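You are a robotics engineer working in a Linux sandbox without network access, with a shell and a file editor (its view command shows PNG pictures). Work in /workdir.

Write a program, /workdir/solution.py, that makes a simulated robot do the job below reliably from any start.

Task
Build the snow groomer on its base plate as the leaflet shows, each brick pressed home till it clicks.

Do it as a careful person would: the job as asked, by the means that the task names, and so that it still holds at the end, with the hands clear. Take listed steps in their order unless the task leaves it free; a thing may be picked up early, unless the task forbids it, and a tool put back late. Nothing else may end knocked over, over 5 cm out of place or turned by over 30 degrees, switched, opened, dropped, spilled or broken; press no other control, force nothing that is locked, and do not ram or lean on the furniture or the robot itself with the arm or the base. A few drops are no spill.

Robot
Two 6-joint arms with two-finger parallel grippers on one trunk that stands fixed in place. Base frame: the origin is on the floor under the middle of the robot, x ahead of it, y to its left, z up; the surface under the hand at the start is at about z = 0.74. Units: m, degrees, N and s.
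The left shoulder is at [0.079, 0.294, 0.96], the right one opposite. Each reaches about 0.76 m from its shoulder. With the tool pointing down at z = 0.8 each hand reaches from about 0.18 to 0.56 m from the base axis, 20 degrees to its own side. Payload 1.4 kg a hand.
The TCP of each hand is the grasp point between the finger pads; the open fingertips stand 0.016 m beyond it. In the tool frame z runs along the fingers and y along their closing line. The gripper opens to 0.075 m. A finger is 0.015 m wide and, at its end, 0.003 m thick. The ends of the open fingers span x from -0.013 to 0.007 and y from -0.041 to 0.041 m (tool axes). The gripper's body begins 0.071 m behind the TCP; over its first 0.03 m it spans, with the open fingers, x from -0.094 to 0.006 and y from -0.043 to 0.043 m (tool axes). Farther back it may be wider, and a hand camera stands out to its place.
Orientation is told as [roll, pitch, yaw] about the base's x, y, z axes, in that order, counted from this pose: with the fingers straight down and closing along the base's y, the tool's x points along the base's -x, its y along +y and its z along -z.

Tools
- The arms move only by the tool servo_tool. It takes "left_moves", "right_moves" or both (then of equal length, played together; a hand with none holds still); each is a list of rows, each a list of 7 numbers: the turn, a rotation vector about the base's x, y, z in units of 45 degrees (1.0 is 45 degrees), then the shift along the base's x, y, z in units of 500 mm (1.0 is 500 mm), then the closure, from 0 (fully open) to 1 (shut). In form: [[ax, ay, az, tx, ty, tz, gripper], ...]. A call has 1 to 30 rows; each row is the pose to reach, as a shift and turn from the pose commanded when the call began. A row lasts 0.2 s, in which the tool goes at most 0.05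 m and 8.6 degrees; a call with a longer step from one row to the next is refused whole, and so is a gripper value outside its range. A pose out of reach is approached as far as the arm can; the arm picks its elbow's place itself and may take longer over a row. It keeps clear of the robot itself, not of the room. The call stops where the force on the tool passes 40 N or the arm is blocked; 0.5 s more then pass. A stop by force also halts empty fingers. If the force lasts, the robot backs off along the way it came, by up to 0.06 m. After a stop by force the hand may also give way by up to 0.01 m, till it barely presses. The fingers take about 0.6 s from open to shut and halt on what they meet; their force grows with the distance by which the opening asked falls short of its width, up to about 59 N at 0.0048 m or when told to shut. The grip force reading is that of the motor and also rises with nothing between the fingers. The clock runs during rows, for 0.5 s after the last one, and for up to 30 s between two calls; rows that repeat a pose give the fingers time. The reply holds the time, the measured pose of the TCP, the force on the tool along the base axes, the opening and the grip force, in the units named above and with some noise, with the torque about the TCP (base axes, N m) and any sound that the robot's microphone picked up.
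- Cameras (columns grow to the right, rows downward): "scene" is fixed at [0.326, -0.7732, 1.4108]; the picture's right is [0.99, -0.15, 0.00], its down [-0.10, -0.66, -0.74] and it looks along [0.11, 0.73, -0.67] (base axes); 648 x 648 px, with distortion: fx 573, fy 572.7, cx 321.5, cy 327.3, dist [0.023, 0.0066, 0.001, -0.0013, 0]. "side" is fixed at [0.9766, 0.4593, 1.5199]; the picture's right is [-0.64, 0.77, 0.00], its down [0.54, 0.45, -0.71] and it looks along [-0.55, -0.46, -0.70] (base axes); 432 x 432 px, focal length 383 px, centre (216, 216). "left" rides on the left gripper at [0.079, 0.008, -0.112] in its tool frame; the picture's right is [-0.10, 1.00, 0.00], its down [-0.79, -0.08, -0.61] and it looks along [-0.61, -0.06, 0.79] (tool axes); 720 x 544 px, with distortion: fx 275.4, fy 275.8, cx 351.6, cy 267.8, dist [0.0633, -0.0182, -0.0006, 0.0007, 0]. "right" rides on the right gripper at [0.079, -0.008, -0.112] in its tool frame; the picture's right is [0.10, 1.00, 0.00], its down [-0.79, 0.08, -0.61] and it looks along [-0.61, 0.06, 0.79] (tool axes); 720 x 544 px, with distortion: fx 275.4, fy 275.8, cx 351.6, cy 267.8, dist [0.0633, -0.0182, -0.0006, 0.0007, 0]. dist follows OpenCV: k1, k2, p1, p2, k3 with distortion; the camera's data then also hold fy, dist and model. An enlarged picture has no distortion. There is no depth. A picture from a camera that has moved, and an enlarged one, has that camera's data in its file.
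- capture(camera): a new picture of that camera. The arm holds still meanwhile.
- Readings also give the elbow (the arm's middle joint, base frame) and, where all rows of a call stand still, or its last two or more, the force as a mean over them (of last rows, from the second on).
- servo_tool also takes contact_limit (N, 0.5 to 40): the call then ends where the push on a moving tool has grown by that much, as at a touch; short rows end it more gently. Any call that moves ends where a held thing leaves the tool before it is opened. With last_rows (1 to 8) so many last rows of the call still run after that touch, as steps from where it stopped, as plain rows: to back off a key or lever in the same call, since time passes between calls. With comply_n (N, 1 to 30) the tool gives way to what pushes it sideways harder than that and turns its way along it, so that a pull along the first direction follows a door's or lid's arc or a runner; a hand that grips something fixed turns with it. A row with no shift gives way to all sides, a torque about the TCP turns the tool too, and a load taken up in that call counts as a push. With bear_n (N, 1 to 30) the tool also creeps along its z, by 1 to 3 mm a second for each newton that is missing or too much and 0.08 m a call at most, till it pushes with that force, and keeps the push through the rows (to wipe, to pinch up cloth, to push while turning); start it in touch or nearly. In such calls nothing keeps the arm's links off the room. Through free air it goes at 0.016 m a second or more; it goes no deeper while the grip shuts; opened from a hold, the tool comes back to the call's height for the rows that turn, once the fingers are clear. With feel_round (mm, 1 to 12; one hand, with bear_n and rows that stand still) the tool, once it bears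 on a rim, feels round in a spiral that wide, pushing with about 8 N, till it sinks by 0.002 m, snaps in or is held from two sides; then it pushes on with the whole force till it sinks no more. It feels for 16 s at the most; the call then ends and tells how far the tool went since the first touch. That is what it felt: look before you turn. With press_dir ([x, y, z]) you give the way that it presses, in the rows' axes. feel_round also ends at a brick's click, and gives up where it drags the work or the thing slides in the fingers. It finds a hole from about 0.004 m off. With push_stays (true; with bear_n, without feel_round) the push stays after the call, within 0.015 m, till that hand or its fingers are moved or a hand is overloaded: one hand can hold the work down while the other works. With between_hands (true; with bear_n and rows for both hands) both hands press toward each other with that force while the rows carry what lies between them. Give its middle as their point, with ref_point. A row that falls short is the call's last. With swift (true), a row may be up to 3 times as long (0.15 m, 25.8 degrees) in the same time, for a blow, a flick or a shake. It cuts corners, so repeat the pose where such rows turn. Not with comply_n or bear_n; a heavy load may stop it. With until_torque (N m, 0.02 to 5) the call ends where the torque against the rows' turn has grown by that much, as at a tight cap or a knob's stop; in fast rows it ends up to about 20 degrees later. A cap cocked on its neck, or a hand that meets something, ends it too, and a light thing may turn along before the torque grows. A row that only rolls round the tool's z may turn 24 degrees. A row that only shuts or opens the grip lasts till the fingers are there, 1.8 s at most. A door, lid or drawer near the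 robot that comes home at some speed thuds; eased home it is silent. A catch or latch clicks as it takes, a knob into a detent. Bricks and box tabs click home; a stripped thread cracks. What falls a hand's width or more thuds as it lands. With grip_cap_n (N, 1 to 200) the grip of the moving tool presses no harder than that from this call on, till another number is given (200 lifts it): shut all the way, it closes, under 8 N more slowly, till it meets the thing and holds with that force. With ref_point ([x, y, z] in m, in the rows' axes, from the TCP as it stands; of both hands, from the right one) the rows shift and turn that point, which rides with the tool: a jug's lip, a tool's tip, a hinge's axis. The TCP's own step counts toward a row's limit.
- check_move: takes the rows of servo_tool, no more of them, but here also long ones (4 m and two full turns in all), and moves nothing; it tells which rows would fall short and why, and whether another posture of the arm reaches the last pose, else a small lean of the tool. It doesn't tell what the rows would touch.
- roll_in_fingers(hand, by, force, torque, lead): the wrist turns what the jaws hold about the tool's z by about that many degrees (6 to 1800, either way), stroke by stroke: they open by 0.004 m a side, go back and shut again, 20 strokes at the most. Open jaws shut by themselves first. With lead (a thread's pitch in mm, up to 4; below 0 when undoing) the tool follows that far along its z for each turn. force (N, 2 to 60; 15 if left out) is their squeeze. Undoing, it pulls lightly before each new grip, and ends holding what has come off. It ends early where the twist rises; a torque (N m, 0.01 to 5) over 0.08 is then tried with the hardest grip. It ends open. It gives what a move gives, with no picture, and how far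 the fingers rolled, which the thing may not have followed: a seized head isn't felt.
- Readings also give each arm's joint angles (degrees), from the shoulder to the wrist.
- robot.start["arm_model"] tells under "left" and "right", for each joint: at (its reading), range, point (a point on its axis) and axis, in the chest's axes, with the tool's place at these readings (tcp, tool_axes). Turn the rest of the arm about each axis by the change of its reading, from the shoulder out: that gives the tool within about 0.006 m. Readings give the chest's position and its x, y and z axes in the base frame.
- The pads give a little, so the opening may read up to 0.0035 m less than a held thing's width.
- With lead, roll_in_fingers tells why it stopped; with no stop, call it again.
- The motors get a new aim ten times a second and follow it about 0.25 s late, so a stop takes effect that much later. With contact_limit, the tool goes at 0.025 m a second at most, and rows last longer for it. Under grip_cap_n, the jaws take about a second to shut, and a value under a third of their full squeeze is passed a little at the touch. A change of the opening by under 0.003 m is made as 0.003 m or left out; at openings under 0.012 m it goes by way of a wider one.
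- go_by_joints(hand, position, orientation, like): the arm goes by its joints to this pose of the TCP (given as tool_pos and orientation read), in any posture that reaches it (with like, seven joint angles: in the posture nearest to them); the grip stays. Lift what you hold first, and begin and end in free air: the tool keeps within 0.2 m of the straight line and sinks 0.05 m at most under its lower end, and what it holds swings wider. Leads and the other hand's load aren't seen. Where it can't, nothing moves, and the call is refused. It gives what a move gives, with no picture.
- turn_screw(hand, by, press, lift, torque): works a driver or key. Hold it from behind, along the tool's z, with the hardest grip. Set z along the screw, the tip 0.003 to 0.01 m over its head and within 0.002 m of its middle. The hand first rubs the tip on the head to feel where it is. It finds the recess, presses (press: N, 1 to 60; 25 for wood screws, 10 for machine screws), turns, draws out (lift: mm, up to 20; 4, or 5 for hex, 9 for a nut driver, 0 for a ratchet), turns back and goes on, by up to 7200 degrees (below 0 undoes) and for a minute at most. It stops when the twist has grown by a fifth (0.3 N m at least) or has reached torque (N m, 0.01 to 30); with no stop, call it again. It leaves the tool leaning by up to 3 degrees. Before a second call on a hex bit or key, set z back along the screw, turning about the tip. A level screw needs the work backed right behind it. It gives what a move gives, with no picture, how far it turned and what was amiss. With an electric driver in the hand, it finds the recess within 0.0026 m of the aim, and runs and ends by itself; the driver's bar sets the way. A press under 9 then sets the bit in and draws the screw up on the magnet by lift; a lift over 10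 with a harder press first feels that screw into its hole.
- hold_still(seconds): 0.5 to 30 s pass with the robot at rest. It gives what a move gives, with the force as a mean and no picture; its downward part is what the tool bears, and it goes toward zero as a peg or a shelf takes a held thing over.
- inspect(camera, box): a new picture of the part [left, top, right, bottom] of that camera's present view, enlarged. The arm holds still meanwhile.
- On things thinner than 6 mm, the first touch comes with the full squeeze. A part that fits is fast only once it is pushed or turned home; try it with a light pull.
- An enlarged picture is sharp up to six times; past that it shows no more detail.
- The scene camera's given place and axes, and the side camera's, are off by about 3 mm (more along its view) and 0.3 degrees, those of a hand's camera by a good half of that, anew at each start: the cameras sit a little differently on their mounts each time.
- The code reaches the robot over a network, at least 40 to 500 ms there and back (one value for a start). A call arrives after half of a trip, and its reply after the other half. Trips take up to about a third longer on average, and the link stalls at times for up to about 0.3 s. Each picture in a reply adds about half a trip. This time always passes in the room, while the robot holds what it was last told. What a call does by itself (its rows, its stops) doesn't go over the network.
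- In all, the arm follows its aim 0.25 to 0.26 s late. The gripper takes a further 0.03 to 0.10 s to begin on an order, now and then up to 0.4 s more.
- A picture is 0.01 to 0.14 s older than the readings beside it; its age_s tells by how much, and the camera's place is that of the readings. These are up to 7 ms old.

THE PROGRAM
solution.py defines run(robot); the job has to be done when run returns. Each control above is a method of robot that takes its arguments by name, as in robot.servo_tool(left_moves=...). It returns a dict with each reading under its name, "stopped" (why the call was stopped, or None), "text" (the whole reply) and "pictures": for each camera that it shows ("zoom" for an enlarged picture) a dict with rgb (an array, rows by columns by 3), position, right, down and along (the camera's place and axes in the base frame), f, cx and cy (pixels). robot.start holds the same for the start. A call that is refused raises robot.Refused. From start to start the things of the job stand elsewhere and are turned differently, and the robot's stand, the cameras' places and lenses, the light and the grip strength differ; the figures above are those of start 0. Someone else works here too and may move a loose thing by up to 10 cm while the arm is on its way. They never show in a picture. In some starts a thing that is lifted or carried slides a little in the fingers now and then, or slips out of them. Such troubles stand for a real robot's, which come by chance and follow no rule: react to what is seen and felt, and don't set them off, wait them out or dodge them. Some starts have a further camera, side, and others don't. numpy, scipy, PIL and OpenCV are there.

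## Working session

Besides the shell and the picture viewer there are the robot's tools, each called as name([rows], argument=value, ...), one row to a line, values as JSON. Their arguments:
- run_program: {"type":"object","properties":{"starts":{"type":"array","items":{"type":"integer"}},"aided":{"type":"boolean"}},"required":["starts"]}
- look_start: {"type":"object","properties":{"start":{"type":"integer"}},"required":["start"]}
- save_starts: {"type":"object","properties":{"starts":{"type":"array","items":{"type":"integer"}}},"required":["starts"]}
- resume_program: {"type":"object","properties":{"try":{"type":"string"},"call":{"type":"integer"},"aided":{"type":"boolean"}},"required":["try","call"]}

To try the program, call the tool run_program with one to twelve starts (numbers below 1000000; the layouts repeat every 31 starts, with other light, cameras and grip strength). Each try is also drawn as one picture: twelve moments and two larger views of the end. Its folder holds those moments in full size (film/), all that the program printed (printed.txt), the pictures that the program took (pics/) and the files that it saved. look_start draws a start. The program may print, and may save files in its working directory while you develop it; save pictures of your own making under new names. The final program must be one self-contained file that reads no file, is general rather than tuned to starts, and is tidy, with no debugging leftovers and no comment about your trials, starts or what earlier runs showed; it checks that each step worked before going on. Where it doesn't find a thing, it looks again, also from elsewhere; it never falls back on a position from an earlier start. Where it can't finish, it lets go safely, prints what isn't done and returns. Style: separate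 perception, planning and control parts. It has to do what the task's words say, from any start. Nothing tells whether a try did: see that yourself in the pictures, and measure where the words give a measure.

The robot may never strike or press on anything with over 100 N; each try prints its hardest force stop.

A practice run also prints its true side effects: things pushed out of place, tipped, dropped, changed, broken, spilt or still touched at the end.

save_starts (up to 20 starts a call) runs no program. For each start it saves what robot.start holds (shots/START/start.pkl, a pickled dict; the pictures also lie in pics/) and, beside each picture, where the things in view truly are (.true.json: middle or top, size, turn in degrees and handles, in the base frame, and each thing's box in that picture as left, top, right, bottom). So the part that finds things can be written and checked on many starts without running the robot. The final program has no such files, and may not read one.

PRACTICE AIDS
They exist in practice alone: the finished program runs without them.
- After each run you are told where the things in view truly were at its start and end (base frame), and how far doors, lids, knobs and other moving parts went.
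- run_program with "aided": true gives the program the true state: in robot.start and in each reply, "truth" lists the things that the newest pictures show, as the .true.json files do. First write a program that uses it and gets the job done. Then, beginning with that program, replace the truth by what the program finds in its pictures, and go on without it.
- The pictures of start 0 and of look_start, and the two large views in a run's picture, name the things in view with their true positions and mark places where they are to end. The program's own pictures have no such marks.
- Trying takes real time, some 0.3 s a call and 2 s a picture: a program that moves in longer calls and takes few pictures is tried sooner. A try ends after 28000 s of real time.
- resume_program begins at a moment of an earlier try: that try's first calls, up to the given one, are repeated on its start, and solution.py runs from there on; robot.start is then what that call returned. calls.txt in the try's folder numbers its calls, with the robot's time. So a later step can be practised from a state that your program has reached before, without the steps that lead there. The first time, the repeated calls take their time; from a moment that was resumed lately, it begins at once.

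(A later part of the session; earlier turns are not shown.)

```bash
cd /workdir; ls; wc -l src/*.py
```

```text
__pycache__
bak
data
dev
exp
pics
runs
shots
solution.py
src
start0
view
   172 src/a_geometry.py
   146 src/b_bricks.py
   257 src/c_vision.py
   310 src/d_survey.py
   142 src/e_calib.py
   197 src/f_plan.py
   460 src/g_grasps.py
   173 src/h_arm.py
   419 src/i_work.py
   242 src/j_job.py
  2518 total
# Notes
## Leaflet (same 15 bricks in all 31 layouts). Plate 12 (u) x 8 (v), pitch 16 mm, brick 19.2 high, plates 6.4, studs ~4.2
step2: grey 2x4 u0-1 v2-5 L0; yellow slope 2x4 u10-11 v2-5 L0 (studs u=10, slopes to +u)
step3: black slope 2x2 u7-8 v1-2 and v5-6 L0 (studs u=7)
step4: black 2x4 u3-6 v1-2 and v5-6 L0
step5: yellow 1x2 u7 v1-2, v5-6 L1; red 2x6 u5-6 v1-6 L1
step6: red 2x6 u3-4 v1-6 L1
step7: white 2x4 u5-6 v2-5 L2
step8: red plate 2x4 u5-6 v2-5 L3; red slope 2x4 u3-4 v2-5 L2 (studs u=4, slopes to -u)
step9: grey round 1x1 u4 v2 L3; orange round 2x2 u5-6 v3-4 L3+1/3
shots/N/ hold start.pkl + truth for layouts 0..30
```

```bash
cd /workdir; cat src/h_arm.py
```

```text
# ======================================================================================
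# Control: moving and looking with one arm
# ======================================================================================

class Mishap(Exception):
    """A step went wrong; what the world no longer knows has been struck from it."""


class OutOfReach(Mishap):
    """A closer look has shown that the step can't be taken as planned."""


class Link:
    """Passes calls to the robot and keeps its newest readings."""

    def __init__(self, robot):
        self.robot, self.readings = robot, dict(robot.start)
        self.clicks = self.pops = 0     # a brick clicks as it goes home and pops if it comes loose again

    @property
    def bricks_home(self):
        return self.clicks - self.pops

    def call(self, name, **arguments):
        try:
            reply = getattr(self.robot, name)(**arguments)
        except self.robot.Refused as refusal:
            raise Mishap(f"the robot refused a call: {refusal}") from None
        self.readings.update(reply)
        heard = str(reply.get("heard", ""))
        self.clicks += heard.count("click")
        self.pops += heard.count("pop")
        return reply


def zoom_box(view, points, least, most_zoom=5.5):
    """A box of the view's proportions round these points, no smaller than `least` pixels across."""
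    pixels = view.project(points).clip(0, view.size)
    low, high = pixels.min(0), pixels.max(0)
    share = np.clip(max(((high - low) / view.size).max(), least / view.size[0]), 1 / most_zoom, 1)
    half = view.size * share / 2
    middle = np.clip((low + high) / 2, half, view.size - half)
    return [int(round(edge)) for edge in np.r_[middle - half, middle + half]]


class Camera:
    def __init__(self, link, name):
        self.link, self.name = link, name
        self.lens = View(link.readings["pictures"][name])

    def look(self, points=None, least=0):
        """A new picture, enlarged round the points if any are given."""
        if points is None:
            return View(self.link.call("capture", camera=self.name)["pictures"][self.name])
        box = zoom_box(self.lens, points, least)
        return View(self.link.call("inspect", camera=self.name, box=box)["pictures"]["zoom"])


class Arm(Camera):
    """One arm and its camera. Poses given to it and told by it are true ones, as far as its errors are known."""

    ROW_SHIFT, ROW_TURN = 0.04, np.radians(7.5)
    STIFFNESS = np.array([300, 300, 200, 12, 12, 12])       # of the joints' motors, N m to a radian

    def __init__(self, link, name):
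        super().__init__(link, name)
        kinematics = Kinematics(link.readings["arm_model"][name], np.array(link.readings["chest position"]))
        self.model = ArmModel(kinematics, inv(self.read) @ self.lens.told)
        self.closure = 0.0

    def __repr__(self):
        return self.name + " hand"

    def reading(self, what):
        return self.link.readings[f"{self.name}_{what}"]

    @property
    def read(self):
        rotation = Rotation.from_euler("xyz", self.reading("orientation"), degrees=True).as_matrix()
        return frame(self.reading("tool_pos"), rotation @ TOOL_DOWN)

    @property
    def q(self):
        return np.radians(self.reading("joint angles"))[self.model.kinematics.used]

    @property
    def opening(self):
        return float(self.reading("opening"))

    @property
    def force(self):
        return np.array(self.reading("contact_force"))

    @property
    def pose(self):
        return self.model.correction(self.q) @ self.read

    def as_read(self, pose):
        """What the readings will tell when the hand truly has this pose."""
        q = self.model.joints(pose)
        return inv(self.model.correction(self.q if np.isnan(q).any() else q)) @ pose

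    def play(self, reads, **options):
        """Sends a list of read poses as the rows of one call."""
        now = self.read
        rows = [[*(np.degrees(rotvec(p[:3, :3] @ now[:3, :3].T)) / 45), *((p - now)[:3, 3] / 0.5), self.closure]
                for p in reads]
        return self.link.call("servo_tool", **{self.name + "_moves": np.array(rows).tolist()}, **options)

    def rows_through(self, reads, row_shift):
        rows, start = [], self.read
        for goal in reads:
            distance, angle = gap(start, goal)
            count = int(np.ceil(max(distance / row_shift, angle / self.ROW_TURN, 1e-9)))
            rows += [between(start, goal, k / count) for k in range(1, count + 1)]
            start = goal
        return rows

    def move(self, *goals, row_shift=ROW_SHIFT, **options):
        """Goes through the poses in straight lines; ends early where a call is stopped."""
        rows = self.rows_through([self.as_read(goal) for goal in goals], row_shift)
        while True:
            reply = self.play(rows[:30], **options)
            if len(rows) <= 30 or reply["stopped"] or "out of reach" in reply["text"]:
                return reply
            rows = self.rows_through(rows[30:], row_shift * 1.01)

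    def bear(self, force, rows, **options):
        """Creeps down, for so many rows, till it pushes with that force."""
        return self.play([self.read] * rows, bear_n=force, press_dir=(-UP).tolist(), **options)

    def press(self, force, point):
        """Pushes straight down through a point with about that force, while the hand rests on something.

        The motors are soft, so each joint is sent ahead by as much as its share of the load makes it give."""
        kinematics, q, push = self.model.kinematics, self.q, -force * UP
        torque = -np.array(self.reading("wrist_torque"))
        exerted = np.r_[-max(self.force[2], 0) * UP, torque]
        wanted = np.r_[push, torque + 0.8 * (np.cross(point - self.pose[:3, 3], push) - torque)]
        old, new = (q + kinematics.torques(q, wrench) / self.STIFFNESS for wrench in (exerted, wanted))
        step = displacement(kinematics.forward(old), kinematics.forward(new))
        count = max(4, int(np.linalg.norm(step[3:]) / self.ROW_TURN) + 1)
        return self.play([displaced(self.read, step * min(k / count, 1)) for k in range(1, count + 3)])

    def set_opening(self, opening):
        """The opening that the next rows will ask for."""
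        self.closure = float(np.clip(1 - opening / OPEN, 0, 1))

    def grip(self, opening, **options):
        self.set_opening(opening)
        return self.play([self.read], **options)

    def placed(self, view):
        """Puts a view of this hand's camera where it truly was."""
        view.tool = self.model.correction(view.q) @ view.read
        view.pose, view.leeway = view.tool @ self.model.true_mount, self.model.leeway
        return view

    def mounted(self, view):
        """Places a new view and marks what the hand hides in it."""
        mount = self.model.true_mount
        view.q, view.read = self.q, view.told @ inv(self.model.mount)
        self.placed(view)
        view.blockers = [hull_planes(apply(inv(mount), block)) for block in hand_blocks(self.opening, 0.001)]
        view.hand_mask = np.any([silhouette(view, apply(view.tool, block))
                                 for block in hand_blocks(self.opening, 0.004)], axis=0)
        return view

    def look(self, points=None, least=0):
        self.lens.pose = self.pose @ self.model.true_mount
        return self.mounted(super().look(points, least))
```

```bash
cd /workdir; cat src/i_work.py
```

```text
# ======================================================================================
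# Control: taking, setting down and pressing home
# ======================================================================================

FIRM, HARD = (18, 30), (36, 46)     # steps of a push, N; the robot's own limit cuts the last one short


@dataclass
class Load:
    brick: Brick
    grasp: Grasp
    held: np.ndarray        # the brick's pose in the tool's frame
    score: float = 1.0
    seen: bool = True


class Hand(Arm):
    """An arm with its skills. Each looks before it acts, checks the outcome and raises Mishap if that is wrong."""

    def __init__(self, link, name, world):
        super().__init__(link, name)
        self.world, self.load, self.parked = world, None, False

    def hold(self, load):
        self.load, self.world.in_hand = load, load and load.brick

    def mounted(self, view):
        view = super().mounted(view)
        if self.load:
            view.hand_mask |= covered(view, [(self.load.brick.shape, view.tool @ self.load.held)], 0.003)
        return view

    # ---- getting about

    def checked(self, reply):
        if self.load and ("left the tool" in reply["text"] or self.opening < self.load.grasp.width - 0.006):
            brick = self.load.brick
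            brick.pose = self.pose @ self.load.held
            self.world.dropped.append(brick)
            self.hold(None)
            raise Mishap(f"the {brick.shape} slipped out of the {self}")
        return reply

    def go(self, goal, over=0.012):
        """Goes up, across and down to the goal, clear of all known things."""
        points = hand_points(0.03, OPEN)
        if self.load:
            points = np.r_[points, apply(self.load.held, footing(self.load.brick.shape))]
        self.parked = False
        poses = route(self.model, self.pose, goal, points, self.world, over)
        if self.checked(self.move(*poses, row_shift=0.026 if self.load else self.ROW_SHIFT))["stopped"]:
            raise Mishap(f"the {self} was stopped on its way")

    def park(self):
        if not self.parked:
            self.go(stance(self.model, 25 * np.sign(self.model.base[1]), 0.24, 0.26, 15), 0.04)
            self.parked = True

    def rise(self, height):
        """Goes straight up. What is left of a push takes up part of the way, so it goes on till it is there."""
        goal = within_reach(self.model, raised(self.pose, height))
        for _ in range(5):
            self.checked(self.move(goal, row_shift=0.015))
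            if (goal - self.pose)[2, 3] < 0.003:
                break

    def ease(self, point):
        """Takes a push through that point off, down to a light touch."""
        for _ in range(4):
            self.checked(self.press(max(4, self.force[2] - 24), point))
            if self.force[2] < 7:
                break

    def lower(self, goal, short):
        """Goes down to the goal gently; tells whether something held it up by more than `short`."""
        for limit in (10, 18):
            if not self.checked(self.move(goal, row_shift=0.005, contact_limit=limit))["stopped"] or self.force[2] > 6:
                break
        return (self.pose - goal)[2, 3] > short

    # ---- taking

    def aim(self, pose, grasp, locate):
        """Hovers over a thing till a look confirms where it is; returns its pose as this hand sees it."""
        over = 0.016 if grasp.touch else 0.028
        self.set_opening(grasp.opening)
        self.go(raised(pose @ grasp.approach, over + 0.008))
        for span in (0.016, 0.005, 0.004):
            pose = locate(pose, span)
            if reach_margin(self.model, pose @ grasp.approach) < 0.5:
                raise OutOfReach(f"the {self} doesn't reach far enough")
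            hover = raised(pose @ grasp.approach, over)
            if span < 0.01 and np.linalg.norm((hover - self.pose)[:2, 3]) < 0.003:
                break
            self.move(hover)
        return pose

    def straddle(self, pose, grasp, locate):
        """Sets the fingertips down on the face beside two rows of studs; returns the thing's pose then."""
        target = pose @ grasp.approach
        self.move(raised(target, -0.0025), row_shift=0.005)
        for _ in range(6):
            pose = locate(pose, 0.004)
            target = pose @ grasp.approach
            miss = (self.pose - target)[:3, 3]
            if miss[2] < 0.0012 and abs(miss @ target[:3, 1]) < 0.0022 and np.linalg.norm(miss[:2]) < 0.003:
                return pose
            target = shifted(target, miss * [0.3, 0.3, 0])
            self.move(raised(self.pose, 0.01), raised(target, 0.01), raised(target, -0.0025), row_shift=0.005)
        self.rise(0.03)
        raise Mishap(f"the {self} doesn't get its fingertips down beside the studs")

    def take(self, pose, grasp, locate):
        """Shuts the fingers on a thing that `locate` finds near this pose; returns its pose in the tool's frame."""
        pose = self.aim(pose, grasp, locate)
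        if grasp.touch:
            pose = self.straddle(pose, grasp, locate)
        elif self.lower(pose @ grasp.approach, 0.0045):
            self.rise(0.03)
            raise Mishap(f"the {self} touched something on its way down")
        self.grip(0)
        width = self.opening
        if not -0.0042 < width - grasp.width < 0.002:
            self.grip(grasp.opening)
            self.rise(0.035)
            raise Mishap(f"the {self} shut at {width * 1000:.0f} mm instead of {grasp.width * 1000:.0f} mm")
        held = inv(self.pose) @ pose @ grasp.approach @ inv(grasp.pose)
        held[1, 3] = inv(grasp.pose)[1, 3]
        return held

    def locate_brick(self, brick, pose, span):
        """Looks for a loose brick within `span` of this pose; returns its pose as this hand sees it."""
        world, shape = self.world, brick.shape
        view = self.look(apply(pose, shape.outline * (1 + (span + 0.004) / shape.half.min() * np.r_[1, 1, 0])), 150)
        pose, score = fit_near(view, shape, pose, span, world.things(brick))
        if score < 0.45:
            world.loose.remove(brick)
            raise Mishap(f"the {shape} isn't where it was")
        world.place(brick, pose)
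        return pose

    def pick(self, brick, grasp):
        held = self.take(brick.pose, grasp, functools.partial(self.locate_brick, brick))
        self.world.loose.remove(brick)
        self.hold(Load(brick, grasp, held))
        self.rise(0.03)
        self.measure_load()

    def measure_load(self):
        """Measures how the brick sits in the fingers. Only a close view tells its distance well."""
        load = self.load
        view = self.look(apply(self.pose @ load.held, load.brick.shape.outline * 1.3))
        held, score = fit_held(view, load.brick.shape, load.held, load.score)
        load.seen = score > 0.35
        if load.seen:
            load.held, load.score = held, score

    def look_at_load(self, more):
        """A view of the brick in the fingers and of further points; it is measured anew if it has slid."""
        load = self.load
        view = self.look(np.r_[apply(self.pose @ load.held, load.brick.shape.outline * 1.3), more], 150)
        if not (load.seen and sits_as_before(view, load.brick.shape, load.held)):
            self.measure_load()
        return view

    # ---- setting down

    def let_go(self, opening):
        """Opens while it still pushes lightly, so that the fingers don't prise up what they held."""
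        self.hold(None)
        self.grip(opening)
        if self.opening < opening - 0.002:
            self.grip(self.opening)         # fingers that strain against studs would lift the plate
        self.rise(0.042)

    def put_down(self):
        load = self.load
        self.checked(self.bear(4, 7))
        self.world.place(load.brick, self.pose @ load.held)
        self.world.loose.append(load.brick)
        self.let_go(load.grasp.opening)

    def put(self, goal):
        self.go(raised(goal, 0.03) @ inv(self.load.held))
        self.measure_load()
        if self.lower(goal @ inv(self.load.held), 0.01):
            self.rise(0.03)
            raise Mishap(f"something is in the way of the {self.load.brick.shape}")
        self.put_down()

    # ---- the plate

    def locate_plate(self, guesses, span, view=None, others=()):
        world = self.world
        view = view or self.look(apply(guesses[0], BASE_PLATE.corners * 1.2), 300)
        pose, score = fit_model(view, world.model(), guesses, [*others, *world.bricks()], span)
        world.plate_lost = score < (0.5 if span > 0.004 else 0.35)
        if world.plate_lost:
            raise Mishap("the base plate isn't where it was")
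        world.plate = world.level(pose)
        return pose

    def track_plate(self, pose, span):
        return self.locate_plate([pose], 0.6 * span)

    def drag(self, grasp, goal):
        """Slides the plate over the mat by two rows of its studs."""
        world = self.world
        held = self.take(world.plate, grasp, self.track_plate)
        slack = inv(world.plate) @ self.pose @ held
        reply = self.move(*(plate_path(world.plate, goal, 9)[1:] @ slack @ inv(held)), row_shift=0.012)
        world.plate = world.level(self.pose @ held)
        self.ease(self.pose[:3, 3])
        self.let_go(grasp.opening)
        self.locate_plate([world.plate], 0.008)
        if reply["stopped"]:
            raise Mishap("the base plate didn't slide all the way")

    # ---- the model

    @property
    def unclicked(self):
        return len(self.world.built) - self.link.bricks_home

    def tamp(self, poke):
        """Presses on the model's studs with the fingertips, harder and harder, till no click is missing."""
        target = self.aim(self.world.plate, poke, self.track_plate) @ poke.pose
        self.move(raised(target, -0.004), row_shift=0.005)
        tips = apply(self.pose, PAD)
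        spot = tips[tips[:, 2] < tips[:, 2].min() + 0.002].mean(0)
        for force in FIRM + HARD:
            if self.unclicked > 0 and gap(self.pose, target)[0] < 0.018:
                self.press(force, spot)
        self.ease(spot)
        self.rise(0.04)

    def check_seat(self, seat):
        """Looks at the model. A brick that hasn't clicked and plainly isn't in its seat counts as loose again."""
        world = self.world
        view = self.look(apply(world.plate, BASE_PLATE.corners * 1.2), 300)
        plate = self.locate_plate([world.plate], 0.009, view)
        others = [(shape, plate @ pose) for shape, pose in world.model(seat)] + world.bricks()
        pose = elsewhere(view, seat.shape, plate @ seat.pose, others)
        if pose is not None:
            world.built.remove(seat)
            world.dropped.append(Brick(seat.shape, pose))
            raise Mishap(f"the {seat.shape} isn't in its seat")


class Insertion:
    """Brings the brick in a hand over its place, lines it up by sight and presses it onto the studs."""

    HOVER = STUD_HEIGHT + 0.003
    NEAR, WIDE = 0.003, 0.009       # how far from where it is thought to be the plate is looked for
    LANDINGS, LOOKS = 10, 8

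    def __init__(self, hand, seat, place):
        self.hand, self.world, self.seat, self.place = hand, hand.world, seat, place
        self.load, self.plate = hand.load, hand.world.plate
        self.touching, self.home_before = False, hand.link.bricks_home

    @property
    def clicked(self):
        return self.hand.link.bricks_home > self.home_before

    @property
    def brick(self):
        return self.hand.pose @ self.load.held

    def tool_for(self, shift):
        """The tool's pose with the brick shifted so from its place, in the plate's axes."""
        return self.plate @ shifted(self.place, shift) @ inv(self.load.held)

    def measure(self, span=NEAR, along=False):
        """Looks at brick and plate in one picture; returns the brick's pose from its place.

        With `along`, the plate may have gone along with the brick."""
        reach, rim = (0.045, BASE_PLATE.half) if span == self.NEAR else (0.2, BASE_PLATE.half + 0.02)
        around = (self.place[:2, 3] + box_points((-reach, -reach), (reach, reach))).clip(-rim, rim)
        view = self.hand.look_at_load(apply(self.plate, np.c_[around, [THIN] * len(around)]))
        if not self.load.seen:
            raise Mishap(f"the {self.seat.shape} doesn't show in the {self.hand} as it should")
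        brick, guesses = view.tool @ self.load.held, [self.plate]
        if self.touching and along:     # the arm bends under a push, so the brick tells the plate's height
            guesses = [raised(self.plate, (inv(self.plate @ self.place) @ brick)[2, 3] - STUD_HEIGHT)]
        if along:
            guesses.append(raised(brick, -0.001) @ inv(self.place))
        self.plate = self.hand.locate_plate(guesses, span, view, [(self.seat.shape, brick)])
        return inv(self.plate @ self.place) @ brick

    def offset(self, error):
        """How far sideways this pose takes the brick's worst socket from its stud."""
        sockets = self.seat.shape.studs * [1, 1, 0]
        return np.linalg.norm((apply(error, sockets) - sockets)[:, :2], axis=1).max()

    def on_studs(self, error):
        return error[2, 3] < 0.0025 and self.offset(error) < 0.0009 or error[2, 3] < 0.0034 and self.offset(error) < 0.0006

    def finger_room(self, opening):
        return spare_room(built_before(self.seat), self.place @ inv(self.load.held), self.load.grasp, opening).min()

    def way_in(self):
        """The shift at which the brick is over its neighbours and clear of their walls."""
        blocks, foot = built_before(self.seat), apply(raised(self.place, self.HOVER), footing(self.seat.shape))
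        asides = sorted(box_points((-0.003, -0.003), (0.003, 0.003), 0.0029), key=np.linalg.norm)
        aside = max(asides, key=lambda a: min(blocks.room(foot + np.r_[a, 0]).min().round(4), 0.0028))
        return np.r_[aside, self.HOVER + max(blocks.lift(foot, 0.012), 0)]

    def approach(self):
        hand, shift = self.hand, self.way_in()
        hand.go(self.tool_for(shift + UP * 0.013))
        self.measure(self.WIDE)
        if self.finger_room(self.load.grasp.release) < -0.0015:
            raise Mishap(f"the {self.seat.shape} sits in the fingers so that they would meet the model")
        for _ in range(3):
            if shift[2] > self.HOVER + 0.004:
                hand.checked(hand.move(self.tool_for(shift + UP * 0.004), row_shift=0.006))
                self.measure()
            if not hand.lower(self.tool_for(np.r_[shift[:2], self.HOVER]), 0.0045):
                return
            hand.rise(0.014)
            self.measure(self.WIDE)
        hand.rise(0.03)
        raise Mishap(f"the {self.seat.shape} touches something on its way in")

    def correction(self, error, aside, out):
        """The move, in the axes of the brick's place, that makes up for what is amiss across the arm and in the turn.

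        Small misses are left alone, since a joint that is stirred jumps; a small step wouldn't get through its play."""
        move, across = np.zeros(6), np.cross(UP, out)
        miss, turned = (error[:3, 3] - aside) @ across, rotvec(error)
        if abs(miss) > 0.0004:
            move[:3] = -across * np.sign(miss) * max(0.85 * abs(miss), 0.0006)
        if tilt_of(error) > np.radians(1.0):
            move[3:5] = -0.85 * turned[:2]
        if self.offset(upright(0, 0, 0, turned[2])) > 0.0003:
            move[5] = -turned[2]
        return move

    def land(self, error, aside):
        """Lines the brick up over its studs, or `aside` of them, and sets it down.

        The hand hunts in and out round its command, so that way the mean of its readings counts, not the last."""
        hand, lead = self.hand, 0.0
        radial = unit(np.r_[self.brick[:2, 3] - hand.model.base, 0])
        out = unit(radial @ (self.plate @ self.place)[:3, :3] * [1, 1, 0])
        for look in range(1, self.LOOKS + 1):
            move, height = self.correction(error, aside, out), error[2, 3]
            self.touching = look == self.LOOKS or look > 1 and not move.any()
            move[:3] += out * (lead - (error[:3, 3] - aside) @ out)
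            move[2] = (0 if self.touching else np.clip(height, self.HOVER - 0.001, self.HOVER + 0.002)) - height
            goal = self.plate @ self.place @ displaced(error, move) @ inv(self.load.held)
            if hand.model.margin(goal) < 0:
                self.touching = False
                raise OutOfReach(f"the {hand} doesn't reach the place of the {self.seat.shape}")
            hand.checked(hand.move(goal, row_shift=0.004))
            if self.touching:
                return
            error = self.measure()
            lead = (lead + (hand.pose - goal)[:3, 3] @ radial) * look / (look + 1)

    def push(self, forces):
        for force in forces:
            if not self.clicked:
                self.hand.checked(self.hand.press(force, self.brick[:3, 3]))

    def press_in(self):
        """Presses the brick down where it is; tells whether it went onto its studs."""
        self.push(FIRM)
        if not self.clicked and not self.on_studs(self.measure(along=True)):
            return False
        self.push(HARD)
        return True

    def lift(self):
        """Lifts the brick off the studs' tops and returns its pose from its place."""
        self.hand.ease(self.brick[:3, 3])
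        self.hand.rise(0.007)
        self.touching, self.plate = False, self.world.plate
        self.measure(self.WIDE, along=True)
        return self.measure()

    def engage(self):
        """Gets the brick's sockets onto the studs and pushes it down; tells whether that worked.

        If it keeps missing, the picture may mislead, so it is tried a little to all sides."""
        error = self.measure()
        for count in range(self.LANDINGS):
            self.land(error, 0.0007 * (count > 3) * outward(np.float64(2.4 * count)))
            if self.press_in():
                return True
            error = self.lift()
            if error[2, 3] < 0.0035 and self.offset(error) < 0.002:     # it holds after all, and has lifted the plate
                self.touching = True
                self.hand.checked(self.hand.move(raised(self.hand.pose, -0.008 - error[2, 3]), row_shift=0.004))
                self.push(FIRM + HARD)
                return True
        return False

    def run(self):
        hand, grasp = self.hand, self.load.grasp
        self.approach()
        try:
            engaged = self.engage()
        except Mishap:
            if not (hand.load and self.touching):
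                raise
            engaged = True      # it may hold on the studs, and lifting it would lift the plate
            self.push(FIRM)
        if not engaged:
            hand.rise(0.04)
            raise Mishap(f"the {self.seat.shape} doesn't go onto its studs")
        hand.ease(self.brick[:3, 3])
        self.world.plate = self.world.level(self.brick @ inv(self.place))
        hand.let_go(grasp.opening if self.finger_room(grasp.opening) > 0 else grasp.release)
        self.world.built.append(self.seat)
        hand.locate_plate([self.world.plate], 0.009)
```

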